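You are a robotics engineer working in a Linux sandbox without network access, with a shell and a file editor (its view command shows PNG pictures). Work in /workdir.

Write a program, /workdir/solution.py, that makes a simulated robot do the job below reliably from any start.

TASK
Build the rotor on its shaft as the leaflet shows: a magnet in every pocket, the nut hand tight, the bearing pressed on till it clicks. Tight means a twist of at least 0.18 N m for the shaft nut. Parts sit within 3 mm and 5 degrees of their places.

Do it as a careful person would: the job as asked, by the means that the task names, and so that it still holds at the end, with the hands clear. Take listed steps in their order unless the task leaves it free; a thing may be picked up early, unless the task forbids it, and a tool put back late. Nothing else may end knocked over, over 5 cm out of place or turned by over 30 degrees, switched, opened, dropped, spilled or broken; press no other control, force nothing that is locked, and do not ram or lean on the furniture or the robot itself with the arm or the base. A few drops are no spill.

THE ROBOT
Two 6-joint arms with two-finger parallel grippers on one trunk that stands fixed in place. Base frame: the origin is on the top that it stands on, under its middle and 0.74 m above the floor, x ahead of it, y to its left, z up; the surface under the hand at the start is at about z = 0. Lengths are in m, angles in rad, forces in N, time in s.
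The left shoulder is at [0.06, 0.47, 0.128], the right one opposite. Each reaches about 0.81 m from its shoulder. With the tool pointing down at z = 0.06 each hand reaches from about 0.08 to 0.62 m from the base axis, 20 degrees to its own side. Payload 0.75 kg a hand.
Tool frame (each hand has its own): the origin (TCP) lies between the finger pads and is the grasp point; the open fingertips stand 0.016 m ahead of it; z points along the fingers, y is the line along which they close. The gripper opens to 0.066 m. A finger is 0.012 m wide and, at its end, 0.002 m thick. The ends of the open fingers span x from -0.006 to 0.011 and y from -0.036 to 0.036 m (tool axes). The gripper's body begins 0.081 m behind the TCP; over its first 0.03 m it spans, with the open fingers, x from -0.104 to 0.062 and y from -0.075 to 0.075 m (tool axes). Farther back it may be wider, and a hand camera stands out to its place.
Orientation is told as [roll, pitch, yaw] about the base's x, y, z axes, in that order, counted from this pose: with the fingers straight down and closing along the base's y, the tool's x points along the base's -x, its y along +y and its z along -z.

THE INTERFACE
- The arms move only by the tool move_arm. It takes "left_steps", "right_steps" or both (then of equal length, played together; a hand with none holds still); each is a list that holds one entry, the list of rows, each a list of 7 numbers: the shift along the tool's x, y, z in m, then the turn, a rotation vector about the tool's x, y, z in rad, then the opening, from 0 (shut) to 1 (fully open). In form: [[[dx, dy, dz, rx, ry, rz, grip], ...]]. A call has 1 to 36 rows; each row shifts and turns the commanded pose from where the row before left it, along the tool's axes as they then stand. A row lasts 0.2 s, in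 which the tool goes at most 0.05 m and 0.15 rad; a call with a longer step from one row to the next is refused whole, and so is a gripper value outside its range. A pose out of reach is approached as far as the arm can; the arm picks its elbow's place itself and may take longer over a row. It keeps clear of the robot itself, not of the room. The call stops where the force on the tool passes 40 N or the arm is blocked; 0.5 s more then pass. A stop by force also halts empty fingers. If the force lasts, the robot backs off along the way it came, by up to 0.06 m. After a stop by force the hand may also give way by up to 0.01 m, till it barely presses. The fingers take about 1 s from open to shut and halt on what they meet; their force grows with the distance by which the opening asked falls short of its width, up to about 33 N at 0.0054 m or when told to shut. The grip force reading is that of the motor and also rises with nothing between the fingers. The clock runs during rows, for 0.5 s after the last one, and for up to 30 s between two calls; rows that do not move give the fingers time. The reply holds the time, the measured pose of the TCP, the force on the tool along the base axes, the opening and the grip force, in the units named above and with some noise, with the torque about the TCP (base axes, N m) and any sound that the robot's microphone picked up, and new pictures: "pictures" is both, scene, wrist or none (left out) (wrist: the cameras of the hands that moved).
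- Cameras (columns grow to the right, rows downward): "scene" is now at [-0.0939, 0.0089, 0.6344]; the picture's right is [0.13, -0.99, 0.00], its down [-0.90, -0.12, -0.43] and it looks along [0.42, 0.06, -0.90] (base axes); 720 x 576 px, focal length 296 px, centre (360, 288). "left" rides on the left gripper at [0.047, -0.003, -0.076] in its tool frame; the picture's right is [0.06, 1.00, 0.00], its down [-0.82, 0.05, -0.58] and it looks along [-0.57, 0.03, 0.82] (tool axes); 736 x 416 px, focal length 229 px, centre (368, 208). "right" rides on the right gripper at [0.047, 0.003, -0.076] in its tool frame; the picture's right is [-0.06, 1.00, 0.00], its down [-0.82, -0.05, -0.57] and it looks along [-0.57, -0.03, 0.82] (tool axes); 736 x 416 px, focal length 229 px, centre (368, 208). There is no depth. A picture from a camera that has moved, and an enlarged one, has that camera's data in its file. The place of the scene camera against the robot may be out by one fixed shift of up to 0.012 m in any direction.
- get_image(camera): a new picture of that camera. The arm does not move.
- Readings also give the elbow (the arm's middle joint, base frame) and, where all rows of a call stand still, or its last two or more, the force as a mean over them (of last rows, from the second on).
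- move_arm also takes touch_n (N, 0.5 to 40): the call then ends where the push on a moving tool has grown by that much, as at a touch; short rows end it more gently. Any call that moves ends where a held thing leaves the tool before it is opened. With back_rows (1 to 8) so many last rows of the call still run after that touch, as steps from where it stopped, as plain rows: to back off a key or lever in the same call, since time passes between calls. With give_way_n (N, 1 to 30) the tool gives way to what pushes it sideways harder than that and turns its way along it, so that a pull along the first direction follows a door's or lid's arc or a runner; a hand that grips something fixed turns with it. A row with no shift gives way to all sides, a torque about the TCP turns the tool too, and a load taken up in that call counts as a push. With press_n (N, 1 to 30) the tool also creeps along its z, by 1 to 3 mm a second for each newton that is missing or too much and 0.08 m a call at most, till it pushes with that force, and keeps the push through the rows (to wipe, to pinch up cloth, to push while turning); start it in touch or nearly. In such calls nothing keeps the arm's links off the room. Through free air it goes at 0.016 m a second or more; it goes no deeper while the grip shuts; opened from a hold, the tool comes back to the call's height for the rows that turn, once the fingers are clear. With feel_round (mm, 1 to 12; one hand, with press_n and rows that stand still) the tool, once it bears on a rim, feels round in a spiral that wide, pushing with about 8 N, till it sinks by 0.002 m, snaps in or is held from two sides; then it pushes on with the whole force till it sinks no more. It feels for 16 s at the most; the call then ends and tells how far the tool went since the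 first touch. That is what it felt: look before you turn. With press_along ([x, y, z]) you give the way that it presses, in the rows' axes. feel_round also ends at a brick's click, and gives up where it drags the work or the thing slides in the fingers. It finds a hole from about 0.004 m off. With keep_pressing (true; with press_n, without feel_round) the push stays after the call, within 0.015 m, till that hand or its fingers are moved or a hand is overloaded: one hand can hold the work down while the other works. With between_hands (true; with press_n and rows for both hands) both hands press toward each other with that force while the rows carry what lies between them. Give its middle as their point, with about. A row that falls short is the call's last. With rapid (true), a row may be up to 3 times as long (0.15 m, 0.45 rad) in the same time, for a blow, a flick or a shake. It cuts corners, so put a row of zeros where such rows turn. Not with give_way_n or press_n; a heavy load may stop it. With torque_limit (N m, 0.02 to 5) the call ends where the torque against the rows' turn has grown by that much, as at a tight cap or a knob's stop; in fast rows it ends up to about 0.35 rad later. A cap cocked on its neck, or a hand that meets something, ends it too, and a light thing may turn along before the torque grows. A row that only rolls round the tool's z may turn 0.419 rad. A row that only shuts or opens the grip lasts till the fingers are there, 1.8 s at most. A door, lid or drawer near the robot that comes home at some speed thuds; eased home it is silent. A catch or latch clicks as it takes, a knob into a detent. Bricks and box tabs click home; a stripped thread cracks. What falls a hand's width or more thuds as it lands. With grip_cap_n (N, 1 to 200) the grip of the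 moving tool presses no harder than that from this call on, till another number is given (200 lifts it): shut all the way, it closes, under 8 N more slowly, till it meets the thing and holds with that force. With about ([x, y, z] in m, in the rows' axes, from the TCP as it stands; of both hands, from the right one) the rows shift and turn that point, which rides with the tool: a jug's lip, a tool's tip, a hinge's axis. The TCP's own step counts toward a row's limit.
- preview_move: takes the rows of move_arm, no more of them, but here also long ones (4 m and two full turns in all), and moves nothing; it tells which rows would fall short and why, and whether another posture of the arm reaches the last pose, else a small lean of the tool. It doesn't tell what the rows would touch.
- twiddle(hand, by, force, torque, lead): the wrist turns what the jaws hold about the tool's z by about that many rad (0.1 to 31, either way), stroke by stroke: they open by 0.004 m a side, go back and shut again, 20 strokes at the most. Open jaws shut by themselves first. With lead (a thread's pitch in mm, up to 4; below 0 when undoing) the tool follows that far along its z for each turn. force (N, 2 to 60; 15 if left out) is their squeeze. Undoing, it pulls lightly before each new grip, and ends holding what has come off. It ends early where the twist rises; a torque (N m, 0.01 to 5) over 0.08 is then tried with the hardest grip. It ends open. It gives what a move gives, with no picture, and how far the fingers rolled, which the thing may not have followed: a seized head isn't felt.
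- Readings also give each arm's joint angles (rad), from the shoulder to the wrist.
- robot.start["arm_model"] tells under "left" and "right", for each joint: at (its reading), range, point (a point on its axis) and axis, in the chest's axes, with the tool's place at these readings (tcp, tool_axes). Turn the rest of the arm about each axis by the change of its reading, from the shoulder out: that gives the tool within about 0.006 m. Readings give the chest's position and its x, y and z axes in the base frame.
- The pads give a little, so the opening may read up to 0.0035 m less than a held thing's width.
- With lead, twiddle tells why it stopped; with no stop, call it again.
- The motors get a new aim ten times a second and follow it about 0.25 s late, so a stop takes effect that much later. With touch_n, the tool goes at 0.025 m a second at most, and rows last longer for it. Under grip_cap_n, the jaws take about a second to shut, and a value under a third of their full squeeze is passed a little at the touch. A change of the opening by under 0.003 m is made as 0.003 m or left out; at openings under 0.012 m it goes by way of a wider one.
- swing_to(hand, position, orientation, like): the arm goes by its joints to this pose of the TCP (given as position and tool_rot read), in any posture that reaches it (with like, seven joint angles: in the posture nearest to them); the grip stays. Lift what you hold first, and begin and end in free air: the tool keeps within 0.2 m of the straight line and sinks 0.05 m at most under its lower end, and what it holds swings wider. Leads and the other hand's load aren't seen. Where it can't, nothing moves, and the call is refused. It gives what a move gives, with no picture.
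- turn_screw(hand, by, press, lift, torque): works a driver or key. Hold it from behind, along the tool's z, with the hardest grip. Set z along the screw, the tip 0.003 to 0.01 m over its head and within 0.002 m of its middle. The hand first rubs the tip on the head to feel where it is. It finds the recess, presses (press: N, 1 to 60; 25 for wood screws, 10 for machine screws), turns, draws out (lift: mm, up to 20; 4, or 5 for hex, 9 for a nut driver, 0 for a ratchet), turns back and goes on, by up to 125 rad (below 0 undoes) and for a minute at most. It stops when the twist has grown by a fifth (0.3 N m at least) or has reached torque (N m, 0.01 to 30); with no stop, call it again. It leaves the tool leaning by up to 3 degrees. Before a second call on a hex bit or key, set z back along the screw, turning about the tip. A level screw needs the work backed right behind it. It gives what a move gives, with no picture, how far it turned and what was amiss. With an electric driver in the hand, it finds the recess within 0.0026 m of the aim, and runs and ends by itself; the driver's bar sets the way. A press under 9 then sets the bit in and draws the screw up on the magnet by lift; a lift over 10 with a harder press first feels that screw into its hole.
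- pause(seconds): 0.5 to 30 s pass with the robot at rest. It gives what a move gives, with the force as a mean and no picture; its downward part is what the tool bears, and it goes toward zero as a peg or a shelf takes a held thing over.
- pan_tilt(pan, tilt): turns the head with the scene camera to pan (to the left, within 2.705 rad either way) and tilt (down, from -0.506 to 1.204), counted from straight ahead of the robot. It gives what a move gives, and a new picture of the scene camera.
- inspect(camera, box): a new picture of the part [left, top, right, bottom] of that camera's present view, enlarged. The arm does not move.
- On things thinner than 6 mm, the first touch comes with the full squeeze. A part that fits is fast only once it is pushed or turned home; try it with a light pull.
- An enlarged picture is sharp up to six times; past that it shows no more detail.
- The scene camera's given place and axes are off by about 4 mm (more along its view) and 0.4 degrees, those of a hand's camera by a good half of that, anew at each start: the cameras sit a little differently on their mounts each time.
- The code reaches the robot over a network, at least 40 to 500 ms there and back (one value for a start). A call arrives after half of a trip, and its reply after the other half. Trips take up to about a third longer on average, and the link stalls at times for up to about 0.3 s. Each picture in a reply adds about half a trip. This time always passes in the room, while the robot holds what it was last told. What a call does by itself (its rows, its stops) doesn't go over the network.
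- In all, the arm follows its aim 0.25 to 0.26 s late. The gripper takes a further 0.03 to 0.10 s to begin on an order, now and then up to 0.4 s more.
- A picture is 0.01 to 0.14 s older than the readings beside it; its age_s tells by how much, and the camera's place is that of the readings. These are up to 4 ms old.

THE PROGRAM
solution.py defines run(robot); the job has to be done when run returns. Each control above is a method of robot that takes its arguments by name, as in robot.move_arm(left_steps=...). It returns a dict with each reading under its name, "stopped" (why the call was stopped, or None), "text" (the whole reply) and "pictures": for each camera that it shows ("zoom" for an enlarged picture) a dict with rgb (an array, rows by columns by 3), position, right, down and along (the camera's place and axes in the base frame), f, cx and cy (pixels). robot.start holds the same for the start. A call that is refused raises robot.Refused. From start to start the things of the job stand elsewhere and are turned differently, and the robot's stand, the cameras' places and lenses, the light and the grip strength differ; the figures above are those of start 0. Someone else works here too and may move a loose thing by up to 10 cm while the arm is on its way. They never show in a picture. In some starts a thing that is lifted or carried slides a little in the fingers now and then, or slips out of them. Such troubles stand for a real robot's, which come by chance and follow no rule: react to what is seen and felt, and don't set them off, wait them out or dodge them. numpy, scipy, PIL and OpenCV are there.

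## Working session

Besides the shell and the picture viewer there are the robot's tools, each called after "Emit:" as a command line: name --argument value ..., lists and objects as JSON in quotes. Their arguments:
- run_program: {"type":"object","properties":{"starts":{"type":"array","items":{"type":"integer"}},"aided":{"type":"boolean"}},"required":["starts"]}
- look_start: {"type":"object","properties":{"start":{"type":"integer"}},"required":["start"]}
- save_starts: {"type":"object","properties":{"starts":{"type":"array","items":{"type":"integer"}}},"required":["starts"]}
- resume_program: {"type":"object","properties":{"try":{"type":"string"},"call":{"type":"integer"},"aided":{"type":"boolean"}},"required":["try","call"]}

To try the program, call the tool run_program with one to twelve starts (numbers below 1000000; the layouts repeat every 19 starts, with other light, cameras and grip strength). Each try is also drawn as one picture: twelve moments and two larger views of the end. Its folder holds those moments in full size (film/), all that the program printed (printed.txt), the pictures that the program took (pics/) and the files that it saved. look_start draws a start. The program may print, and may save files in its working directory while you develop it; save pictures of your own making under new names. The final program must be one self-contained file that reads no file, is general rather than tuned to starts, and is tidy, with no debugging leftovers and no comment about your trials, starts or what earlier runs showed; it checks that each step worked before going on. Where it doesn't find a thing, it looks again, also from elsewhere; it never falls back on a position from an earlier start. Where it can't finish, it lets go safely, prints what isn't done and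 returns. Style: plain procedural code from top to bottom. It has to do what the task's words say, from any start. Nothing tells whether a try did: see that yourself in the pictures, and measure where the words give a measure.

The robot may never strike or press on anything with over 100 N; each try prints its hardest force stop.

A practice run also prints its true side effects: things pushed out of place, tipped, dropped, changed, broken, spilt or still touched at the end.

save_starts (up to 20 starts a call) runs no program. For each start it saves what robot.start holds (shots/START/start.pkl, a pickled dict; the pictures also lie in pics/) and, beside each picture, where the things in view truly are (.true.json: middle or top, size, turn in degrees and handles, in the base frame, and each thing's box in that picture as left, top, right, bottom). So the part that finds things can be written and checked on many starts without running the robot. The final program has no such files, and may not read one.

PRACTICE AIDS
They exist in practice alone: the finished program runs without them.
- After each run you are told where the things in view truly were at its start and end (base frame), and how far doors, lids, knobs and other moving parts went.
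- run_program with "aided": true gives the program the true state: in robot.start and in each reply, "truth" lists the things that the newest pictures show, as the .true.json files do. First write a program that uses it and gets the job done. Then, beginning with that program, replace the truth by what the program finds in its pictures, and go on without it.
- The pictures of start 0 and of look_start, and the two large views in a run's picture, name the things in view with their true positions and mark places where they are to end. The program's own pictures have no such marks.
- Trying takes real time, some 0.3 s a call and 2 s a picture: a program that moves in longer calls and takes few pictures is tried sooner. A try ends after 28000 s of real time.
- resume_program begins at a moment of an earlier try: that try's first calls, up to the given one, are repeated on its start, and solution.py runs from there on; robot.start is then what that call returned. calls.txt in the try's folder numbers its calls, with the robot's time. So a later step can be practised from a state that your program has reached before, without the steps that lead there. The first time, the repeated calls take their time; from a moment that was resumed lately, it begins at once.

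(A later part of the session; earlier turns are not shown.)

```bash
cd /workdir; cat dev/p1_geom.py dev/p7_handle.py dev/p8_mount.py
```

```text
"""Builds the rotor on its shaft: disc, stack, six magnets, disc, nut, bearing.

The things are found by fitting their outlines to the head camera's picture. Each arm is calibrated by
looking at the shaft's stand. Then each part is seen again from close by, gripped, seen in the hand,
mounted, and checked in its place. A part that has been moved or has fallen is searched for and stood up.
"""
from contextlib import suppress
from itertools import permutations, product
from types import SimpleNamespace

import cv2
import numpy as np
from scipy.optimize import least_squares
from scipy.spatial import ConvexHull
from scipy.spatial.transform import Rotation


class Trouble(Exception):
    """Something that keeps the job from being finished."""


class Slipped(Exception):
    """The part has left the fingers."""


# ---------------------------------------------------------------- geometry
# A pose is a 4 x 4 matrix. A part's frame has its origin in the middle of its underside.

MM = 0.001
DEG = np.pi / 180
UP = np.array([0.0, 0.0, 1.0])
FINGERS_DOWN = np.diag([-1.0, 1.0, -1.0])
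FULL_GAP = 0.066
TIPS = 0.0163  # from the TCP on to the fingertips
WRIST = 0.2  # from the TCP back to the wrist
STRETCH = 0.6  # the farthest that the wrist goes from the shoulder
CRUISE = 0.175  # the TCP's height on the way, clear of the shaft with any part in the hand


def rot(vector):
    return Rotation.from_rotvec(vector).as_matrix()


def rotvec(matrix):
    return Rotation.from_matrix(matrix[:3, :3]).as_rotvec()


def rz(angle):
    c, s = np.cos(angle), np.sin(angle)
    return np.array([[c, -s, 0], [s, c, 0], [0, 0, 1.0]])


def pose(position=(0, 0, 0), axes=np.eye(3)):
    T = np.eye(4)
    T[:3, :3], T[:3, 3] = axes, position
    return T


def inv(T):
    return pose(-T[:3, :3].T @ T[:3, 3], T[:3, :3].T)


def apply(T, points):
    return np.asarray(points) @ T[:3, :3].T + T[:3, 3]


def shifted(T, shift):
    return pose(T[:3, 3] + shift, T[:3, :3])


def nudged(T, change):
    """The pose shifted by change[:3] and turned about its own origin by change[3:]."""
    return pose(T[:3, 3] + change[:3], rot(change[3:]) @ T[:3, :3])


def difference(A, B):
    """The change that nudges B onto A."""
    return np.r_[A[:3, 3] - B[:3, 3], rotvec(A[:3, :3] @ B[:3, :3].T)]


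def heading(T):
    return np.arctan2(T[1, 0] - T[0, 1], T[0, 0] + T[1, 1])


def lean(T):
    return np.arccos(np.clip(T[2, 2], -1, 1))


def wrap(angle, period=2 * np.pi):
    return (angle + period / 2) % period - period / 2


def norm(vectors):
    return np.linalg.norm(vectors, axis=-1)


def unit(vectors):
    return vectors / np.maximum(norm(vectors), 1e-12)[..., None]


def grid(half, step, heights=(0.0,)):
    """Shifts that fill a level square."""
    side = np.arange(-round(half / step), round(half / step) + 1) * step
    return np.stack(np.meshgrid(side, side, heights), -1).reshape(-1, 3)


# The part of the table that is searched, in square cells.
CELL = 0.16
CELLS = np.array([(x, y, 0) for x in np.arange(-0.04, 0.5, CELL) for y in np.arange(-0.4, 0.41, CELL)])


# ---------------------------------------------------------------- taking and putting down


def see_keyway(view, part, T):
    """The part's pose, turned so that its x points to its keyway."""
    options, scores = turned(T, np.arange(0, 360, part.period or 3)), []
    for P in options:
        offset, contrast, _, _ = measure(view, P, KEYWAYS[part.name], 0.8 * MM)
        scores.append(np.sum(np.sqrt(contrast) * np.exp(-(offset / (0.5 * MM)) ** 2)))
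    log('keyway', np.sort(scores)[::-1][:8] / len(part.detail))  #D
    edges = np.vstack([part.outline, part.detail])
    return fit(view, options[np.argmax(scores)], edges, (1, 1, 1, 0.3, 0.3, 5), (0.8, 0.6, 0.5, 0.4))


def see_lying(arm, part, P, half):
    """The pose of the part that lies upright, if the hand's camera finds it within half of P."""
    view = hand_view(arm, P[:3, 3] + part.height / 2 * UP, max(part.radius, part.height / 2) + half)
    share, T = locate(view, part, [P[:3, 3]], half, max(0.001, part.radius / 25), 6)[0]
    log('lying', part.name, '%.2f' % share, xyh(T), truth_of(part, T))  #D
    if share < 0.6:
        return None
    if part.name in KEYWAYS:
        return see_keyway(view, part, T)
    return min(turned(T, np.arange(0, 360, part.period or 10)), key=lambda Q: abs(wrap(heading(Q) - heading(P))))


def holds(arm, part):
    return abs(arm.gap + 0.0008 - part.width) < 0.003


def see_held(arm, part, held, just_taken=False):
    """The part's pose in the tool's frame. Just taken, it is at the height at which it lay; later it may have slid."""
    if not holds(arm, part):
        raise Slipped
    view = hand_view(arm, apply(arm.tool @ held, (0, 0, part.height / 2)), max(part.radius, part.height / 2) + 0.01)
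    view.camera, view.hidden[:] = arm.mount, 0
    edges = part.outline if just_taken else np.vstack([part.outline, part.detail])
    slides = np.arange(-3, max(10, (part.height - part.tips) / MM), 1.5)
    if just_taken:
        doubt, changes = (2, 0.5, 0.5, 0.4, 0.4, 3), [(x, 0) for x in (0, 0.7, -0.7, 1.5, -1.5)]
    else:
        doubt, changes = (0.4, 0.5, 1.5, 0.5, 0.5, 1.5), [(0, z) for z in slides]
    results = []
    for x, z in changes:
        T = fit(view, shifted(held, (x * MM, 0, z * MM)), edges, doubt, (1, 0.6, 0.5, 0.4))
        results.append((closeness(view, T, edges) - 0.02 * abs(x) - 0.01 * min(abs(z), 8), T))
    if not just_taken and max(share for share, _ in results) < 0.55:
        shifts = cuboid(np.arange(-13, 14), [0], slides)
        T = closest_fit(view, turned(held, range(-15, 16, 3)), edges, shifts, (1, 0.5, 1.5, 1, 3, 3))
        results.append((closeness(view, T, edges) - 0.15, T))
    share, T = max(results, key=lambda entry: entry[0])
    log('held', part.name, '%.2f %.2f' % (share, support(view, T, edges)[0]), (difference(T, held) / U).round(1), 'in hand', T[:3, 3] / MM, 'at', xyh(arm.tool @ T), truth_of(part, arm.tool @ T))  #D
    return T if share > 0.3 else held


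def use(job, arm):
    job.last = arm
    for other in job.arms:
        if other is not arm:
            park(other)


def forget(job, part, P):
    job.lying[part.name] = [Q for Q in job.lying[part.name] if Q is not P]


def let_go(arm, gap):
    """Opens to the gap and takes the hand up. Fingers that have shut on nothing
    rise before they open, as they may be in the bore of what they have lost."""
    relax(arm)
    if arm.gap < 0.002:
        with suppress(Slipped):
            move(arm, shifted(arm.tool, 0.015 * UP), 0.005, learn=False)
    set_opening(arm, gap)
    move(arm, within_reach(arm, at_height(arm.tool, max(0.15, arm.tool[2, 3]))), 0.01)


def lifts(arm):
    """Takes up what has just been gripped, unless a light pull shows that it is fast."""
    start = arm.tool
    for rise in (0.005, 0.009):
        move(arm, shifted(start, rise * UP), learn=False, rest=3)
        state(arm, 'lift', shifted(start, rise * UP))  #D
        if force_on(arm)[2] < -10 and arm.tool[2, 3] < start[2, 3] + rise / 2:
            return False
    move(arm, shifted(start, 0.025 * UP), 0.006, rest=1)
    return True


def go_over(job, arm, part, P, seat):
    """Takes the open hand over the part. Tells whether the arm gets there."""
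    grasp = grasp_pose(part, P, best_turn(job, arm, part, P, seat)[0])
    over = at_height(grasp, max(0.075, P[2, 3] + part.height + 0.035))
    arm.opening = open_for(part)
    if gets_to(arm, over):
        return True
    arm.barred.append(grasp)
    return False


def take(job, arm, part, P, seat):
    """Picks up the upright part under the hand, that was seen at P. Gives its pose in the tool's frame, or None."""
    hover = arm.tool[2, 3]
    forget(job, part, P)
    P = see_lying(arm, part, P, 0.008 if part is A_MAGNET else 0.02)
    if P is None:
        return None
    turn = best_turn(job, arm, part, P, seat)[0]
    above = shifted(grasp_pose(part, P, turn), (part.height - part.tips + 0.005) * UP)
    if abs(roll(arm, above) - arm.joints[5]) > 25 * DEG:
        if not gets_to(arm, at_height(above, hover)):
            arm.barred.append(grasp_pose(part, P, turn))
            return None
    else:
        move(arm, at_height(above, hover), rest=0, learn=False)
    move(arm, above, 0.01)
    settle(arm, above, (1, 2, 1), 4)
    P = see_lying(arm, part, P, 0.005)
    if P is None:
        return None
    grasp = grasp_pose(part, P, turn)
    if not glide(arm, grasp, 0.8):
        return None
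    state(arm, 'settled', grasp)  #D
    set_opening(arm, 0)
    state(arm, 'shut', grasp)  #D
    if not holds(arm, part):
        return None
    held = inv(arm.tool) @ P
    held[1, 3] = 0
    held = see_held(arm, part, held, just_taken=True)
    move(arm, shifted(grasp, 0.025 * UP), 0.006, rest=1)
    return held


def put_down(job, arm, part, held, axes, gap):
    """Sets the held part on a free spot, with these axes but for a turn about the vertical. Gives its pose."""
    for _ in range(4):
        T = plan_put(job, arm, part, held, axes, gap)
        log('put at', xyh(T), xyh(T @ held))  #D
        if gets_to(arm, shifted(T, 0.03 * UP)):
            touch_down(arm, T, -UP, 0.012)
        if arm.gap < 0.002:
            raise Slipped
        if is_at(arm, T, 0.018):
            P = arm.tool @ held
            let_go(arm, gap)
            return shifted(P, -apply(P, part.solid)[:, 2].min() * UP)
        arm.barred.append(T)
    raise Trouble("the %s hand finds no place to put the %s down" % (arm.name, part.name))


def relay(job, arm, part, held):
    """Puts the upright part down where either hand can take it."""
    job.lying[part.name].append(levelled(part, put_down(job, arm, part, held, np.eye(3), open_for(part))))


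# ---------------------------------------------------------------- mounting


def wiggle(arm, T, radius, turn):
    """Presses toward the pose while circling round it and twisting to and fro."""
    path = []
    for s in np.linspace(0, 1, 24):
        a, r = 6 * np.pi * s, radius * min(1, 0.25 + s, 8 * (1 - s))
        change = np.array([r * np.cos(a), r * np.sin(a), 0, 0, 0, turn * np.sin(5 * np.pi * s)])
        path.append(joints_for(arm, nudged(T, change)))
    drive(arm, path, learn=False)


def lower(arm, held, seat, step, wiggles):
    """Takes the held part down to the seat, wiggling it where it catches. Gives how far above the seat it stays."""
    tries, height = 0, (arm.tool @ held)[2, 3]
    while height > seat[2, 3] + 0.0012:
        goal = max(min(seat[2, 3] - 0.0005, height - 0.003), height - step)
        move(arm, at_height(seat, goal) @ inv(held), 0.003, learn=False, rest=3)
        state(arm, 'lower %.1f' % (goal / MM), at_height(seat, goal) @ inv(held))  #D
        before, height = height, (arm.tool @ held)[2, 3]
        if height > seat[2, 3] + 0.0012 and before - height < 0.4 * (before - goal):
            if tries == wiggles or height < seat[2, 3] + 0.0025:
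                break
            tries += 1
            wiggle(arm, at_height(seat, height - 0.005) @ inv(held), (0.8 + 0.6 * tries) * MM, (0.5 + tries) * DEG)
            state(arm, 'wiggled', at_height(seat, height - 0.005) @ inv(held))  #D
            height = (arm.tool @ held)[2, 3]
    log('reached', '%.1f' % (height / MM))  #D
    return height - seat[2, 3]


def turn_seat(job, arm, part, held, seat):
    """Of the seat's equal turns, the one that leaves the hand the most room."""
    solids = obstacles(job, seat)
    options = [seat] if part.name in KEYWAYS else turned(seat, grasp_turns(part) / DEG)

    def worth(S):
        tool = S @ inv(held)
        camera_outside = (S[:3, 3] - job.stand[:3, 3])[:2] @ tool[:2, 0] > 0.01
        return merit(room(arm, tool, open_for(part), solids)) + 0.02 * camera_outside

    return max(options, key=worth)


def slide_on(arm, part, held, seat):
    """Brings the part over the shaft's tip, takes it down and lets go. If it stays far above its seat,
    it is lifted off again instead. Tells whether it has let go."""
    travel(arm, at_height(seat, SHAFT_TIP + 0.018) @ inv(held))
    held = see_held(arm, part, held)
    glide(arm, at_height(seat, SHAFT_TIP + 0.004) @ inv(held), 1)
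    glide(arm, at_height(seat, 0.112 if part is A_BEARING else 0.101) @ inv(held), 0.6)
    state(arm, 'over', at_height(seat, 0.101) @ inv(held))  #D
    if lower(arm, held, seat, 0.006, 4) > 0.012:
        move(arm, at_height(arm.tool, CRUISE), 0.005, learn=False)
        return False
    let_go(arm, open_for(part))
    return True


def see_stack(job, arm, held=None):
    """The hand's view of the mounted stack, and the stack's pose in it."""
    stack = at_height(job.stand, STACK_FOOT)
    view = hand_view(arm, stack[:3, 3] + 0.025 * UP, 0.035)
    if held is not None:
        hide(view, apply(arm.tool @ held, A_MAGNET.solid), 5)
    hide(view, apply(job.stand, cylinder(8.3, 81, 122)), 3)
    T = fit(view, stack, STACK, (1.5, 1.5, 0.5, 0.2, 0.2, 3), (2, 1.5, 1, 0.6, 0.5, 0.4))
    log('stack', '%.2f' % support(view, T, STACK)[0], xyh(T), truth_of(A_STACK, T))  #D
    return view, T if support(view, T, STACK)[0] > 0.6 else stack


def drop_in(job, arm, held, seat):
    """Sets the magnet into its pocket and lets go. Where it misses the pocket, it tries a little to the side.
    Tells whether it has let go."""
    in_stack = inv(at_height(job.stand, STACK_FOOT)) @ seat
    travel(arm, at_height(seat, STACK_TOP + 0.02) @ inv(held))
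    for x, y in [(0, 0), (0, 0), (0.8, 0), (-0.8, 0), (0, 0.6), (0, -0.6), (1.6, 0), (-1.6, 0), (2.4, 0), (-2.4, 0)]:
        held = see_held(arm, A_MAGNET, held)
        pocket = see_stack(job, arm, held)[1] @ in_stack @ pose((x * MM, y * MM, 0))
        glide(arm, at_height(pocket, STACK_TOP + 0.002) @ inv(held), 0.5)
        state(arm, 'over', at_height(pocket, STACK_TOP + 0.002) @ inv(held))  #D
        if lower(arm, held, at_height(pocket, STACK_TOP - 0.01), 0.005, 1) < 0.005:
            let_go(arm, open_for(A_MAGNET))
            return True
        move(arm, at_height(seat, STACK_TOP + 0.02) @ inv(held), 0.005)
    return False


def mount(job, arm, part, held, seat):
    """Puts the held part in its place, turned as suits the hand. Tells whether it has let go."""
    seat = turn_seat(job, arm, part, held, seat)
    return drop_in(job, arm, held, seat) if part is A_MAGNET else slide_on(arm, part, held, seat)


def see_on_shaft(job, arm, part, low, high):
    """The part's pose, if it is on the shaft between these heights."""
    middle = job.stand[:3, 3] + (low + high + part.height) / 2 * UP
    view = hand_view(arm, middle, part.radius + 0.008 + (high - low) / 4)
    hide(view, apply(job.stand, cylinder(6.3, min((high + part.height) / MM, 112), 122)), 3)
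    edges = NUT_CROWN if part is A_NUT else part.outline
    poses = turned(job.stand, np.arange(0, part.period or 1, 4))
    T = closest_fit(view, poses, edges, grid(0.002, 0.001, np.arange(low, high, MM)), (1, 1, 1.5, 0.3, 0.3, 5))
    hide(view, apply(job.stand, cylinder(8.3 if T[2, 3] < 0.085 else 6.3, (T[2, 3] + part.height) / MM, 122)), 3)
    log('on shaft', part.name, '%.2f %.2f' % (closeness(view, T, edges), support(view, T, edges)[0]), xyh(T), truth_of(part, T))  #D
    return T if closeness(view, T, edges) > 0.42 and coloured_like(view, part, T) else None


def pocket_is_filled(job, arm, seat):
    """A magnet's end is as light as the stack's top, an empty pocket is dark. Nor may the magnet stand out."""
    view, stack = see_stack(job, arm)
    pocket = stack @ inv(at_height(job.stand, STACK_FOOT)) @ seat
    patches = [apply(pocket, cuboid(xs, np.arange(-6, 7), [32])) for xs in ((-1.5, 0, 1.5), (-4.2, 4))]
    inside, around = (np.median(sample(view.image, project(view, patch)[None])) for patch in patches)
    scores = [closeness(view, shifted(pocket, z * MM * UP), MAGNET_END) for z in range(25)]
    log('pocket', '%.0f %.0f' % (inside, around), '%.2f %.2f' % (max(scores[:4]), max(scores[4:])), np.argmax(scores))  #D
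    return inside > 0.7 * around and max(scores[4:]) < max(max(scores[:4]) + 0.2, 0.7)


def is_seated(job, arm, part, seat):
    """Looks from above whether the part is in its place."""
    if part is A_MAGNET:
        return pocket_is_filled(job, arm, seat)
    P = see_on_shaft(job, arm, part, seat[2, 3] - 0.002, 0.112)
    return P is not None and P[2, 3] < seat[2, 3] + 0.004


# ---------------------------------------------------------------- tightening the nut and pressing the bearing

TIGHT = 0.32  # N m, leaving the joint's friction and a margin over the 0.18 that is asked


def twist(arm):
    return arm.reply[arm.name + "_ft_torque"][2]


def rolled(arm, T, angle):
    """The pose, turned about its own z so that the last joint reads this angle."""
    return T @ pose(axes=rz(angle - joints_for(arm, T)[5]))


def roll_range(job, arm):
    """The widest range of the last joint in which the hand has room to turn on the nut."""
    solids, start = obstacles(job, at_height(job.stand, NUT_SEAT)), over_shaft(job, NUT_SEAT)
    angles = np.arange(-165, 166, 5) * DEG
    free = [min(room(arm, T, open_for(A_NUT), solids), spare_reach(arm, at_height(T, 0.14))) > ENOUGH
            for T in (rolled(arm, start, angle) for angle in angles)]
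    ends = np.flatnonzero(np.diff(np.r_[False, free, False])).reshape(-1, 2)
    first, last = ends[np.diff(ends).argmax()] if len(ends) else (0, 1)
    return angles[first], angles[last - 1]


def over_shaft(job, z):
    """The tool's pose with its fingertips at this height on the shaft's axis."""
    return hand_pose(job.stand[:3, 3] + (z + TIPS) * UP, 0)


def grip_nut(job, arm, z, low):
    """Grips the nut, whose underside is near z, by its flats, with the last joint as near to low as may be.
    Gives the tool's pose for that grip, and the nut's height as this hand sees it."""
    nut = see_on_shaft(job, arm, A_NUT, z - 0.004, z + 0.005)
    flats = arm.joints[5]
    if nut is not None:
        z, flats = (z + nut[2, 3]) / 2, joints_for(arm, hand_pose(nut[:3, 3], heading(nut)))[5]
    grasp = rolled(arm, over_shaft(job, z + 0.0035), low + (flats - low) % (60 * DEG))
    move(arm, at_height(grasp, max(arm.tool[2, 3] - 0.001, grasp[2, 3])), learn=False)
    if arm.tool[2, 3] > grasp[2, 3] + 0.003:
        glide(arm, grasp, 0)
    settle(arm, grasp, (1.5, 1.5, 2), 6)
    set_opening(arm, 0)
    state(arm, 'gripped', grasp)  #D
    return grasp, z


def tighten(arm, T, high):
    """Turns on in small steps as long as the nut resists. Tells whether it is tight."""
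    goal = arm.joints[5]
    for step in range(30):
        goal += 0.03
        if goal > high + 0.1 or not holds(arm, A_NUT) or step > 3 and twist(arm) < 0.09:
            return False
        drive(arm, [joints_for(arm, rolled(arm, T, goal))], rest=3, learn=False)
        log('tighten', 'j6 %.1f' % (arm.joints[5] / DEG), twist(arm), arm.gap)  #D
        if twist(arm) > TIGHT or twist(arm) > 0.8 * TIGHT and arm.gap > A_NUT.width - 0.0003:
            return True
    return False


def turn_nut(arm, grasp, high, press, stride):
    """One stroke on the gripped nut, pressing so far (m) beyond the thread's lead. Tells whether the nut is tight."""
    first = arm.joints[5]
    while arm.joints[5] < high - 0.15 and holds(arm, A_NUT):
        start = arm.joints[5]
        path = [joints_for(arm, rolled(arm, shifted(grasp, -(press + PITCH * (a - first) / (2 * np.pi)) * UP), a))
                for a in np.arange(start, high, stride)[1:34]]
        free = drive(arm, path, learn=False, torque_limit=0.16) and twist(arm) < 0.12
        state(arm, 'turned %.0f twist %.2f' % ((arm.joints[5] - start) / DEG, twist(arm)), true_pose(arm, path[-1]))  #D
        if not free and tighten(arm, shifted(grasp, -PITCH * (arm.joints[5] - first) / (2 * np.pi) * UP), high):
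            return True
        if arm.joints[5] < start + 0.02:
            break
    return False


def screw_down(job):
    """Runs the nut down stroke by stroke and tightens it."""
    def worth(arm):
        return np.ptp(roll_range(job, arm)) + 50 * min(spare_reach(arm, over_shaft(job, 0.1)), 0.06) + (arm is job.last)

    arm = max(job.arms, key=worth)
    low, high = roll_range(job, arm)
    log('screw', arm.name, [np.array(roll_range(job, a)) / DEG for a in job.arms])  #D
    use(job, arm)
    arm.opening, z, left = open_for(A_NUT), THREAD_START, THREAD_START - NUT_SEAT
    if norm(arm.tool[:2, 3] - job.stand[:2, 3]) > 0.02:
        travel(arm, rolled(arm, over_shaft(job, 0.135), low))
    for stroke in range(int(80 / max(high - low - 30 * DEG, 0.5))):
        grasp, z = grip_nut(job, arm, z, low)
        first = arm.joints[5]
        try:
            tight = turn_nut(arm, grasp, high, 0.002 * (stroke == 0), 0.14 if left > 0.002 else 0.06)
        except Slipped:
            tight = False
        lead = PITCH * (arm.joints[5] - first) / (2 * np.pi)
        z, left, last_twist = z - lead, left - lead, twist(arm)
        log('stroke', stroke, 'z %.1f left %.1f' % (z / MM, left / MM))  #D
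        relax(arm)
        set_opening(arm, open_for(A_NUT))
        if tight:
            let_go(arm, open_for(A_NUT))
            if z > NUT_SEAT + 0.004:
                raise Trouble("the nut binds before it is down")
            print("The nut is tightened with %.2f N m." % last_twist)
            return
    raise Trouble("the nut does not get tight")


def press_home(job):
    """Presses on the bearing's inner ring with the fingertips, harder and harder, till it clicks."""
    on_top = over_shaft(job, BEARING_CATCH + A_BEARING.height)
    solids = obstacles(job, at_height(job.stand, BEARING_SEAT))
    options = [(arm, T @ pose((-0.0035, 0, 0))) for arm in job.arms for T in turned(on_top, range(0, 360, 20))]
    worths = [merit(room(arm, T, 0.044, solids)) + 0.01 * (arm is job.last) - 0.002 * abs(roll(arm, T) - arm.joints[5])
              for arm, T in options]
    arm, T = options[np.argmax(worths)]
    use(job, arm)
    for _ in range(3):
        travel(arm, shifted(T, 0.02 * UP))
        set_opening(arm, 0.0145)
        settle(arm, shifted(T, 0.02 * UP), (1, 2, 1), 4)
        glide(arm, shifted(T, 0.002 * UP), 0.6)
        clicked = False
        for force in range(6, 35, 4):
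            pressed = push(arm, T, force)
            state(arm, 'push %d' % force, T)  #D
            clicked = "snap" in arm.reply["text"] or "click" in arm.reply["text"]
            if clicked or not pressed:
                break
        let_go(arm, 0.0145)
        set_opening(arm, open_for(A_BEARING))
        P = see_on_shaft(job, arm, A_BEARING, BEARING_SEAT - 0.002, 0.112)
        if clicked or P is not None and P[2, 3] < (BEARING_SEAT + BEARING_CATCH) / 2 - 0.0003:
            print("The bearing is home,", "with a click." if clicked else "though no click was heard.")
            return
    raise Trouble("the bearing does not click")
```

```bash
cd /workdir; cat dev/p9_a_astray.py dev/p9_z_run.py; cat dev/debug.py
```

```text
# ---------------------------------------------------------------- parts that have been moved or dropped


def survey(job):
    """Looks at the table from the head, with the arms out of the way."""
    for arm in job.arms:
        park(arm)
    job.robot.pan_tilt(pan=job.head[0], tilt=job.head[1])
    return scene_view(job.robot)


def new_things(job):
    """The places where the head's view differs from its first one, other than by what the work explains."""
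    for solid in job.homes + loose_solids(job) + job.built:
        hide(job.view, solid, 7)
    for sheet in job.sheets:
        hide(job.view, sheet, 16)
    points = grid(0.5, 0.002) + (0.2, 0, 0.006)
    side = int(np.sqrt(len(points)))
    first, now = (sample(view.image, project(view, points.reshape(side, side, 3)))
                  for view in (job.first_view, job.view))
    change = cv2.blur(norm(now - first * np.median(now / (first + 1e-6), (0, 1))).astype(np.float32), (3, 3)).ravel()
    new = (change > 14) & in_sight(job.view, project(job.view, points))
    count, labels = cv2.connectedComponents(cv2.dilate(new.reshape(side, side).astype(np.uint8), np.ones((5, 5))))
    blobs = [points[new & (labels.ravel() == k)] for k in range(1, count)]
    return [blob.mean(0) * (1, 1, 0) for blob in blobs if len(blob) > 8]


def viewpoints(job, centre, height):
    """The hand that is best placed to look at the centre, and two poses for it that look from different sides.
    No poses if there is no room for them."""
    solids, options = obstacles(job), []
    for arm, yaw, back in product(job.arms, np.arange(0, 360, 30) * DEG, (0.035, 0.11)):
        T = hand_pose(centre + rz(yaw) @ (-back, 0, height), yaw)
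        past_rotor = np.linspace(centre + 0.005 * UP, apply(T, arm.mount[:3, 3]), 30)[5:]
        blocked = min(clearance(solids, past_rotor) - 0.015, 0) * (centre[2] < COLLAR - 0.005)
        T = within_reach(arm, T) if spare_reach(arm, T) > -0.06 else T
        room_left = room(arm, T, FULL_GAP, solids)
        if room_left > -0.005:
            options.append((merit(room_left) + 0.3 * blocked - 0.4 * back + 0.002 * (arm is job.last), arm, yaw, T))
    pairs = [(min(a[0], b[0]) + 0.3 * a[0] + 0.02 * (50 * DEG < abs(wrap(a[2] - b[2])) < 130 * DEG), a[1], [a[3], b[3]])
             for a, b in permutations(options, 2) if a[1] is b[1]]
    return max(pairs, key=lambda pair: pair[0], default=(0, None, []))[1:]


def resting(part, centre, leaning, spin):
    """Poses that differ by a turn about the vertical, in which the part rests on the centre's height
    with its middle over the centre."""
    turns = [0] if leaning == 0 and part.name not in ("magnet", "nut") else range(0, 360, 10)
    axes = rot((0, leaning * DEG, 0)) @ rz(spin * DEG)
    poses = [pose(axes=rz(a * DEG) @ axes) @ pose(-part.height / 2 * UP) for a in turns]
    return [shifted(T, centre - apply(T, part.solid)[:, 2].min() * UP) for T in poses]


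def lies_flat(P):
    return np.abs(P[2, :3]).max() > np.cos(5 * DEG)


def guesses(views, part, centre, half, heights):
    """The part's likeliest pose for each of the ways in which it may lean."""
    edges, pixel = thinned(ANY_WAY[part.name], 90), 0.0018 if half < 0.05 else 0.0025
    spins = {"magnet": range(0, 180, 30 if half < 0.05 else 90), "nut": (0, 30)}.get(part.name, (0,))
    return [best_places(views, resting(part, centre, leaning, spin), edges, grid(half, pixel, heights), pixel)[0]
            for leaning, spin in [(0, 0), *product(range(15, 91, 15) if half < 0.05 else (90,), spins)]]


def aligned(view, part, P):
    """The view, with its camera shifted by the few millimetres that put the part at P."""
    seen = best_places(view, [P], thinned(ANY_WAY[part.name], 90), grid(0.004, 0.001), 0.0012)[0]
    return SimpleNamespace(**dict(vars(view), camera=P @ inv(seen) @ view.camera))


def plainness(view, P):
    """Whether the faces of a magnet at this pose look right: without edges on them, the upper one not yellow."""
    faces = placed(P, MAGNET_FACES)
    red, _, blue = sample(view.image, project(view, faces[faces[:, 8] > faces[:, 8].max() - 0.01, :3])[None])[0].T
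    pixels = project(view, faces[np.sum(faces[:, 6:9] * unit(view.camera[:3, 3] - faces[:, :3]), 1) > 0.25, :3])[None]
    slopes = [norm(sample(view.image, pixels + step) - sample(view.image, pixels - step)) for step in np.eye(2)]
    return np.clip(1.25 - 1.5 * np.mean(np.hypot(*slopes) > 10), 0, 1) * (np.median(red / blue) < 1.22)


def likeness(view, part, P):
    """How surely the view shows the part at about this pose."""
    edges = ANY_WAY[part.name]
    P = fit(view, P, edges, (1.5, 1.5, 1.5, 1, 1, 1.5), (1.5, 1, 0.6, 0.5))
    return certainty(view, P, edges) * (plainness(view, P) if part is A_MAGNET else coloured_like(view, part, P))


def plausibility(job, part, P):
    """Falls with each grip that has failed at this place, where the shaft would pierce a ring
    other than through its bore, and where a magnet would float or be sunk in anything but a slot."""
    middle = apply(P, part.height / 2 * UP)
    untried = 0.7 ** sum(norm(middle - place) < 0.008 for place, _ in job.failed)
    if part is not A_MAGNET:
        off_axis, level = norm((middle - job.stand[:3, 3])[:2]), abs(P[2, 2])
        return untried * (off_axis > max(0.008, 0.8 * part.radius * level) or off_axis < 0.005 and level > 0.9)
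    points = apply(P, MAGNET_FACES[:, :3])
    outside_slots = points[points[:, 2] > A_TRAY.height] if abs(P[2, 2]) > 0.9 else points
    solids = [ConvexHull(solid - 0.05 * UP * (solid[:, 2:] == 0)).equations
              for solid in fixtures(job) + job.built + loose_solids(job)]
    gap = min(points[:, 2].min(), clearance(solids, outside_slots))
    return untried * np.exp(-(max(abs(gap) - 0.0025, 0) / 0.007) ** 2)


def identify(job, part, views, centre, half, heights):
    """A certainty and the pose of the part in these views. It counts in a pose's favour
    if it lies flat, and if the views agree on it as they are."""
    results = []
    for guess in guesses(views, part, centre, half, heights):
        tilt_doubt = 1 if lies_flat(guess) else 8
        for trust, pair in ((1, views), (0.9, [aligned(view, part, guess) for view in views])):
            P = fit(pair, guess, ANY_WAY[part.name], (3, 3, 3, tilt_doubt, tilt_doubt, 8), (3, 2, 1.5, 1, 0.7))
            shares = [likeness(view, part, P) for view in pair]
            weight = trust * plausibility(job, part, P) * (1 if lies_flat(P) else 0.82)
            results.append((weight * (sum(shares) + min(shares)) / 3, P))
    share, P = max(results, key=lambda entry: entry[0])
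    log('look_for', part.name, centre / MM, half, '%.2f' % share, xyh(P), (apply(P, part.height / 2 * UP) / MM).round(), truth_of(part, P))  #D
    return share, P if P[2, 2] >= 0 else P @ pose(part.height * UP, rot((np.pi, 0, 0)))


def look_for(job, part, centre, half, heights=(0, 0.003, 0.013)):
    """Looks from two sides for the part, however it lies, within half of the centre. Gives a certainty and its pose."""
    arm, poses = viewpoints(job, centre, 0.06 + max(heights) + max(half, part.height))
    if not poses:
        return 0, pose()
    use(job, arm)
    arm.opening, views = FULL_GAP, []
    for T in poses:
        if not gets_to(arm, T):
            arm.barred.append(T)
            return look_for(job, part, centre, half, heights)
        command(arm, [])
        views.append(hand_view(arm, centre + (np.median(heights) + 0.013) * UP, half + part.radius + 0.012))
        for solid in loose_solids(job) + job.built * int(centre[2] == 0):
            hide(views[-1], solid, 3)
    return identify(job, part, views, centre, half, heights)


def places_to_look(job, part, near, seat):
    """Where the part may be, the likeliest places first: centre, half width and heights of each."""
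    def by_distance(places):
        in_reach = [place for place in places if 0.14 < min(norm(place - arm.points[0]) for arm in job.arms) < 0.66]
        return sorted((place * (1, 1, 0) for place in in_reach), key=lambda place: norm(place - near))

    if part is A_MAGNET:
        on_stand = [(job.stand[:3, 3] + STACK_TOP * UP, 0.025, (-0.008, 0))]
    else:
        on_stand = [(seat[:3, 3], 0.009, np.arange(0, SHAFT_TIP - seat[2, 3], 0.012)),
                    (job.stand[:3, 3] + min(seat[2, 3], NUT_SEAT) * UP, 0.025, (0,))]
    if near[2] > COLLAR and norm(near[:2] - seat[:2, 3]) < 0.05:
        yield from on_stand
    elif near[2] < 0.05:
        yield near * (1, 1, 0), 0.025
    job.view = survey(job)
    for solid in loose_solids(job) + job.built:
        hide(job.view, solid)
    alike = [] if part is A_MAGNET else locate(job.view, part, CELLS, CELL / 2, 0.002, 3)
    likely = [P[:3, 3] for share, P in alike if share > 0.7 and coloured_like(job.view, part, P)]
    changed = new_things(job)
    log('new things', np.round(np.array(by_distance(changed)) / MM).tolist(), 'near', near / MM, ['%.2f %s' % (s, xyh(P)[:2]) for s, P in alike])  #D
    seen = []
    for places in (likely, changed + [near], [P[:3, 3] for _, P in alike], [home.mean(0) for home in job.homes]):
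        for place in by_distance(places)[:7]:
            if all(norm(place - other) > 0.012 for other in seen):
                seen.append(place)
                yield place, 0.025
    yield from on_stand
    for cell in by_distance(CELLS):
        yield cell, CELL / 2


def search(job, part, near, seat):
    """The pose of the part that was last near there. A doubtful sighting counts only
    if it is off the rotor and no better one turns up."""
    best = 0, None
    for looks, place in enumerate(places_to_look(job, part, near, seat)):
        share, P = look_for(job, part, *place)
        if share > max(best[0], 0.5 * on_rotor(job, P)):
            best = share, P
        if best[0] > max(0.37, 0.54 - 0.012 * looks):
            return best[1]
    raise Trouble("the %s is not to be seen where a hand can get it" % part.name)


def fetch(job, part, P):
    """Grips the part as it lies and puts it on a bare place, upright if it can.
    Gives its pose then, or None if no hand gets hold of it."""
    plan = plan_fetch(job, part, P)
    arm, T, edges, middle = plan.arm, plan.tool, ANY_WAY[part.name], part.height / 2 * UP
    log('fetch', arm.name, '%.3f' % plan.worth, xyh(T), '%.1f' % (plan.gap / MM), plan.sets_up, xyh(pose(axes=plan.turn @ P[:3, :3])))  #D
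    job.failed.append((apply(P, middle), T[:3, 1]))
    if plan.worth < -0.015:
        return None
    use(job, arm)
    arm.opening = plan.gap
    arrived = gets_to(arm, shifted(T, -0.055 * T[:3, 2]))
    for back, doubt in ((0.055, 0.012), (0.025, 0.004)):
        if arrived:
            move(arm, shifted(T, -back * T[:3, 2]), 0.01)
            settle(arm, shifted(T, -back * T[:3, 2]), (1.5, 2, 1), 3)
        if not is_at(arm, shifted(T, -back * T[:3, 2]), 0.01):
            arm.barred.append(T)
            return fetch(job, part, P)
        view = hand_view(arm, apply(P, middle), max(part.radius, part.height / 2) + doubt)
        seen = best_places(view, [P], thinned(edges, 110), grid(doubt, 0.001, (-0.002, 0, 0.002)), 0.001)[0]
        seen = fit(view, seen, edges, (3, 3, 1, 1.5, 1.5, 3), (1.5, 1, 0.6, 0.5))
        log('again', '%.2f' % certainty(view, seen, edges), (difference(seen, P) / U).round(1), truth_of(part, seen))  #D
        if certainty(view, seen, edges) > 0.35:
            shift = apply(seen, middle) - apply(P, middle)
            T, P = shifted(T, shift), shifted(P, shift)
    if touch_down(arm, T, T[:3, 2], 0.008):
        move(arm, shifted(arm.tool, 0.001 * UP), learn=False)
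    if arm.tool[2, 3] > T[2, 3] + 0.008:
        arm.barred.append(T)
    set_opening(arm, 0)
    state(arm, 'shut', T)  #D
    held = inv(arm.tool) @ P
    held[1, 3] -= apply(held, middle)[1]
    if arm.gap < 0.002 or not lifts(arm):
        let_go(arm, plan.gap)
        return None
    job.failed.clear()
    return put_down(job, arm, part, held, plan.turn @ P[:3, :3], plan.gap)


def recover(job, part, near, seat):
    """Finds the part that was last near there, and sees to it that it stands upright and free on the table."""
    for _ in range(12):
        P = seen = search(job, part, near, seat)
        upright = levelled(part, P)
        elsewhere = norm(upright[:3, 3] - near) > 0.025
        cramped = max(rooms(job, arm, part, upright, 0.025).max() for arm in job.arms) < ENOUGH
        try:
            if lean(P) > 3 * DEG or P[2, 3] > 0.007 or cramped or not elsewhere:
                P = fetch(job, part, P)
        except Slipped:
            log('SLIPPED in fetch', xyh(job.last.tool))  #D
            near = job.last.tool[:3, 3]
            let_go(job.last, FULL_GAP if job.last.tool[2, 3] > 0.1 else open_for(part))
            continue
        if P is None:
            near = apply(seen, part.height / 2 * UP)
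        elif abs(P[2, 2]) < 0.9:
            near = apply(P, part.height / 2 * UP)
        else:
            job.lying[part.name].append(levelled(part, P))
            return
    raise Trouble("the %s cannot be stood up" % part.name)


# ---------------------------------------------------------------- the job


HEAD_POSES = [(0.0, 1.15), (0.35, 1.0), (-0.35, 1.0)]  # pan, tilt
WANTED = [  # what is to be found, how many of it, and how high they lie
    (A_STAND, 1, 0), (A_TRAY, 1, 0), (A_DISC, 2, PEG), (A_STACK, 1, 0), (A_BEARING, 1, 0), (A_NUT, 1, 0)]


def find_things(job):
    """Finds the things on the table, with the head turned another way if some aren't seen.
    Loose parts that are still missing are searched for with the hands' cameras when their turn comes."""
    found = {part.name: [] for part, _, _ in WANTED}
    for job.head in HEAD_POSES:
        job.first_view = job.view = survey(job)
        job.sheets = hide_sheets(job.view)
        for part, count, rest in WANTED:
            found[part.name] = max(find_in_scene(job.view, part, count, rest), found[part.name], key=len)
        if all(len(found[part.name]) == count for part, count, _ in WANTED):
            break
    if not found["stand"] or not found["tray"]:
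        raise Trouble("the shaft's stand or the magnets' tray is not to be seen")
    job.stand, job.tray = (pose(T[:3, 3] * (1, 1, 0), rz(heading(T))) for T in found["stand"] + found["tray"])
    job.lying = dict(found, magnet=[job.tray @ T for T in TRAY_SLOTS])
    job.pegs = [P[:3, 3] * (1, 1, 0) for P in job.lying["disc"]]
    job.homes = loose_solids(job)
    job.built = [apply(job.stand, cylinder(*size)) for size in STAND_SOLIDS]


def prepare(job):
    """Finds the things, calibrates both arms on the stand, and sees where the shaft's key is."""
    find_things(job)
    views = []
    for arm in job.arms[::-1]:
        use(job, arm)
        views += calibrate(arm, job.stand)
    job.stand = face_key(job.stand, views)


def bring(job, part, place):
    """Takes a part of this kind to its place on the stand."""
    seat = job.stand @ place
    astray = None
    for _ in range(12):
        if astray is not None or not job.lying[part.name]:
            recover(job, part, job.stand[:3, 3] if astray is None else astray, seat)
        arm, P, at_once = choose(job, part, seat)
        use(job, arm)
        astray = None
        if not go_over(job, arm, part, P, seat):
            continue
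        try:
            held = take(job, arm, part, P, seat)
            if held is None:
                let_go(arm, open_for(part))
                astray = P[:3, 3]
            elif not at_once or not mount(job, arm, part, held, seat):
                relay(job, arm, part, held)
            elif is_seated(job, arm, part, seat):
                break
            else:
                astray = arm.tool[:3, 3]
        except Slipped:
            log('SLIPPED', xyh(arm.tool))  #D
            astray = arm.tool[:3, 3]
            let_go(arm, open_for(part))
            if norm(astray[:2] - seat[:2, 3]) < 0.02 and is_seated(job, arm, part, seat):
                break
    else:
        raise Trouble("the %s does not get to its place" % part.name)
    job.built.append(apply(seat, part.solid))


STEPS = [("first disc", bring, A_DISC, pose(COLLAR * UP)),
         ("stack", bring, A_STACK, pose(STACK_FOOT * UP)),
         *(("magnet %d" % (k + 1), bring, A_MAGNET, pose(STACK_FOOT * UP) @ T) for k, T in enumerate(POCKETS)),
         ("second disc", bring, A_DISC, pose(STACK_TOP * UP)),
         ("nut", bring, A_NUT, pose(THREAD_START * UP)),
         ("tightening the nut", screw_down),
         ("bearing", bring, A_BEARING, pose(BEARING_CATCH * UP)),
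         ("pressing the bearing", press_home)]


def build(job):
    while job.steps:
        _, action, *details = job.steps[0]
        log('=====', job.steps[0][0], 'checkpoint', DBG.n); checkpoint(job)  #D
        action(job, *details)
        job.steps.pop(0)
    for arm in job.arms:
        park(arm)


def set_down(job, arm):
    """Lowers what the hand still holds onto a bare place, unless it is on the shaft."""
    on_shaft = norm(arm.tool[:2, 3] - job.stand[:2, 3]) < 0.03 and arm.tool[2, 3] < SHAFT_TIP + TIPS
    for spot in [] if on_shaft else free_spots(job, arm.tool[:3, 3])[:1]:
        T = pose(spot + 0.05 * UP, arm.tool[:3, :3])
        travel(arm, shifted(T, 0.02 * UP))
        touch_down(arm, T, -UP, 0.045)


def withdraw(job, arm):
    """Lets go as gently as may be and takes the hand away."""
    failures = Trouble, Slipped, job.robot.Refused
    if arm.opening == 0 and arm.gap > 0.002:
        with suppress(*failures):
            set_down(job, arm)
    with suppress(*failures):
        let_go(arm, min(arm.gap + 0.012, FULL_GAP))
        park(arm)


def run(robot):
    arms = [make_arm(robot, name) for name in ("left", "right")]
    job = SimpleNamespace(robot=robot, arms=arms, last=None, failed=[], steps=list(STEPS))
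    try:
        prepare(job)
        build(job)
    except (Trouble, Slipped, robot.Refused) as trouble:
        log('TROUBLE', repr(trouble), traceback.format_exc())  #D
        print("Not done:", ", ".join(step[0] for step in job.steps), "-", str(trouble) or "a part has slipped")
        for arm in sorted(arms, key=lambda arm: arm is not job.last):
            withdraw(job, arm)

# ================================================================ DEBUG
import pickle, time, functools, os, traceback
from PIL import Image
np.set_printoptions(precision=2, suppress=True, linewidth=220)
U = np.repeat([MM, DEG], 3)
DBG = SimpleNamespace(log=open('log.txt', 'w'), n=0, robot=None, views=[], t=0.0, p=0)
def log(*a):
    print('[%3d %5.0fs]' % (DBG.n, DBG.t), *a, file=DBG.log); DBG.log.flush()
def xyh(T):
    return None if T is None else np.r_[T[:3, 3] / MM, heading(T) / DEG, lean(T) / DEG].round(1)
class Spy:
    def __init__(s, robot):
        s._r = robot; s.start = robot.start; s.Refused = robot.Refused
    def __getattr__(s, name):
        f = getattr(s._r, name)
        def g(**kw):
            DBG.n += 1
            r = f(**kw)
            if name in ('inspect', 'get_image', 'pan_tilt') or r.get('pictures'):
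                META.setdefault('pics', {})[DBG.n] = DBG.p; DBG.p += len(r['pictures'])
            DBG.t = r.get('time_s', DBG.t); DBG.truth = r.get('truth', getattr(DBG, 'truth', None))
            extra = [l for l in r.get('text', '').split('\n') if not l.startswith(('time_s', 'left_', 'right_', 'chest', 'head', 'stops so far', 'truth', 'left joints', 'right joints'))]
            if name not in ('inspect', 'get_image') and (extra or r.get('stopped')): log('   >>', name, extra or r.get('stopped'))
            return r
        return g
def wrapped(name):
    def deco(w):
        f = globals()[name]
        globals()[name] = functools.wraps(f)(lambda *a, **k: w(f, *a, **k))
    return deco
@wrapped('make_view')
def _(f, picture, camera):
    v = f(picture, camera); v.n = DBG.n; v.pic = {k: picture[k] for k in ('f', 'cx', 'cy')}; v.items = []; v.arm = None; v.truth = getattr(DBG, 'truth', None)
    DBG.views.append(v)
    if len(DBG.views) > 3: flush(DBG.views.pop(0))
    return v
@wrapped('hand_view')
def _(f, arm, *a, **k):
    v = f(arm, *a, **k); v.arm = dict(tool=arm.tool.copy(), gap=arm.gap, mount=arm.mount.copy(), name=arm.name); return v
@wrapped('support')
def _(f, view, T, edges):
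    r = f(view, T, edges)
    if hasattr(view, 'items'): view.items.append((r, T, edges))
    return r
META = {}
def flush(v):
    best = {}
    for r, T, e in v.items:
        key = (len(e) // 30, tuple(np.round(T[:2, 3] / 0.03)))
        if key not in best or r[0] > best[key][0][0]: best[key] = (r, T, e)
    items = sorted(best.values(), key=lambda x: -x[0][0])[:12]
    META[v.n] = dict(truth=v.truth, camera=v.camera, pic=v.pic, arm=v.arm, items=[(r, T, e.astype(np.float32)) for r, T, e in items])
    if v.image.shape[1] > 1000: Image.fromarray(np.clip(v.image ** 2 / 255, 0, 255).astype(np.uint8)).save('scene_%03d.jpg' % v.n, quality=95)
@wrapped('find_in_scene')
def _(f, view, part, *a, **k):
    t = time.process_time(); r = f(view, part, *a, **k); log('scene', part.name, [xyh(T) for T in r], '%.1fs' % (time.process_time() - t)); return r
@wrapped('locate')
def _(f, view, part, *a, **k):
    r = f(view, part, *a, **k); log('  locate', part.name, ['%.2f %s' % (s, xyh(T)[:4]) for s, T in r[:4]]); return r
@wrapped('solve_offsets')
def _(f, arm, stand, sights):
    before = difference(true_pose(arm, sights[-1][0]) @ sights[-1][1], stand) / U
    f(arm, stand, sights); log('calib', arm.name, 'miss', before, 'offsets', arm.offsets / DEG, arm.shift / MM)
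@wrapped('face_key')
def _(f, stand, views):
    r = f(stand, views); log('stand', xyh(r)); return r
def state(arm, tag, T=None):
    r = arm.reply
    log('  ', tag, 'z %.1f' % (arm.tool[2, 3] / MM), '' if T is None else (difference(arm.tool, T) / U).round(1), 'F', r.get(arm.name + '_mean force', r.get(arm.name + '_wrist_force')), 'gap %.1f' % (arm.gap / MM))
@wrapped('drive')
def _(f, arm, path, rest=2, learn=True, **k):
    q0, a0, lag = arm.joints.copy(), inverse(arm, arm.aim), arm.lag.copy()
    r = f(arm, path, rest, learn, **k)
    META.setdefault('drives', []).append(dict(n=DBG.n, arm=arm.name, q0=q0, a0=a0, goal=path[-1], rows=len(path), aim=inverse(arm, arm.aim), q1=arm.joints.copy(), lag=lag, learn=learn, done=r, gap=arm.gap, J=forward(arm, arm.joints)[1], w=np.r_[arm.reply.get(arm.name + '_mean force', arm.reply[arm.name + '_wrist_force']), arm.reply[arm.name + '_ft_torque']]))
    return r
RESUME = HOOK = None
def checkpoint(job, extra=None):
    arms = [{k: v for k, v in vars(a).items() if k not in ('robot', 'reply')} for a in job.arms]
    rest = {k: v for k, v in vars(job).items() if k not in ('robot', 'arms', 'steps', 'last', 'view', 'first_view')}
    for v in (job.first_view, job.view):
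        vf = os.path.abspath('view_%d.pkl' % v.n)
        if not os.path.exists(vf): pickle.dump(SimpleNamespace(**dict(vars(v), items=[], image=np.round(v.image).astype(np.uint8))), open(vf, 'wb'))
    extra = dict(view='view_%d.pkl' % job.view.n, first_view='view_%d.pkl' % job.first_view.n, last=getattr(getattr(job, 'last', None), 'name', None))
    pickle.dump(dict(arms=arms, rest=rest, left=len(job.steps), n=DBG.n, extra=extra), open('ck_%d.pkl' % DBG.n, 'wb'))
def truth_of(part, T):
    ts = [t for t in (getattr(DBG, 'truth', None) or []) if part.name in t['name']]
    if not ts: return ''
    c = apply(T, (0, 0, part.height / 2)); t = min(ts, key=lambda t: norm(np.array(t['centre']) - c))
    return 'TRUE %s %s' % (np.round(np.array(t['centre']) * 1000).astype(int), t['yaw']) + (' tilt %s' % t['tilt'] if t.get('tilt') else '')
@wrapped('run')
def _(f, robot):
    global prepare, make_arm
    spy = Spy(robot)
    if RESUME:
        ck = pickle.load(open(RESUME, 'rb')); DBG.n = ck['n']
        def make_arm(robot, name):
            a = SimpleNamespace(robot=robot, **[a for a in ck['arms'] if a['name'] == name][0]); a.reply = robot.start; return a
        def prepare(job):
            vars(job).update(ck['rest']); job.steps = job.steps[-ck['left']:]
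            for k in ('view', 'first_view'):
                v = pickle.load(open(os.path.dirname(RESUME) + '/' + ck['extra'][k], 'rb')); v.image = v.image.astype(np.float32); setattr(job, k, v)
            job.last = ([a for a in job.arms if a.name == ck['extra']['last']] + [None])[0]
            if HOOK: exec(HOOK, globals(), dict(job=job, robot=robot))
    try:
        f(spy)
    finally:
        for v in DBG.views: flush(v)
        pickle.dump(META, open('meta.pkl', 'wb'))
```

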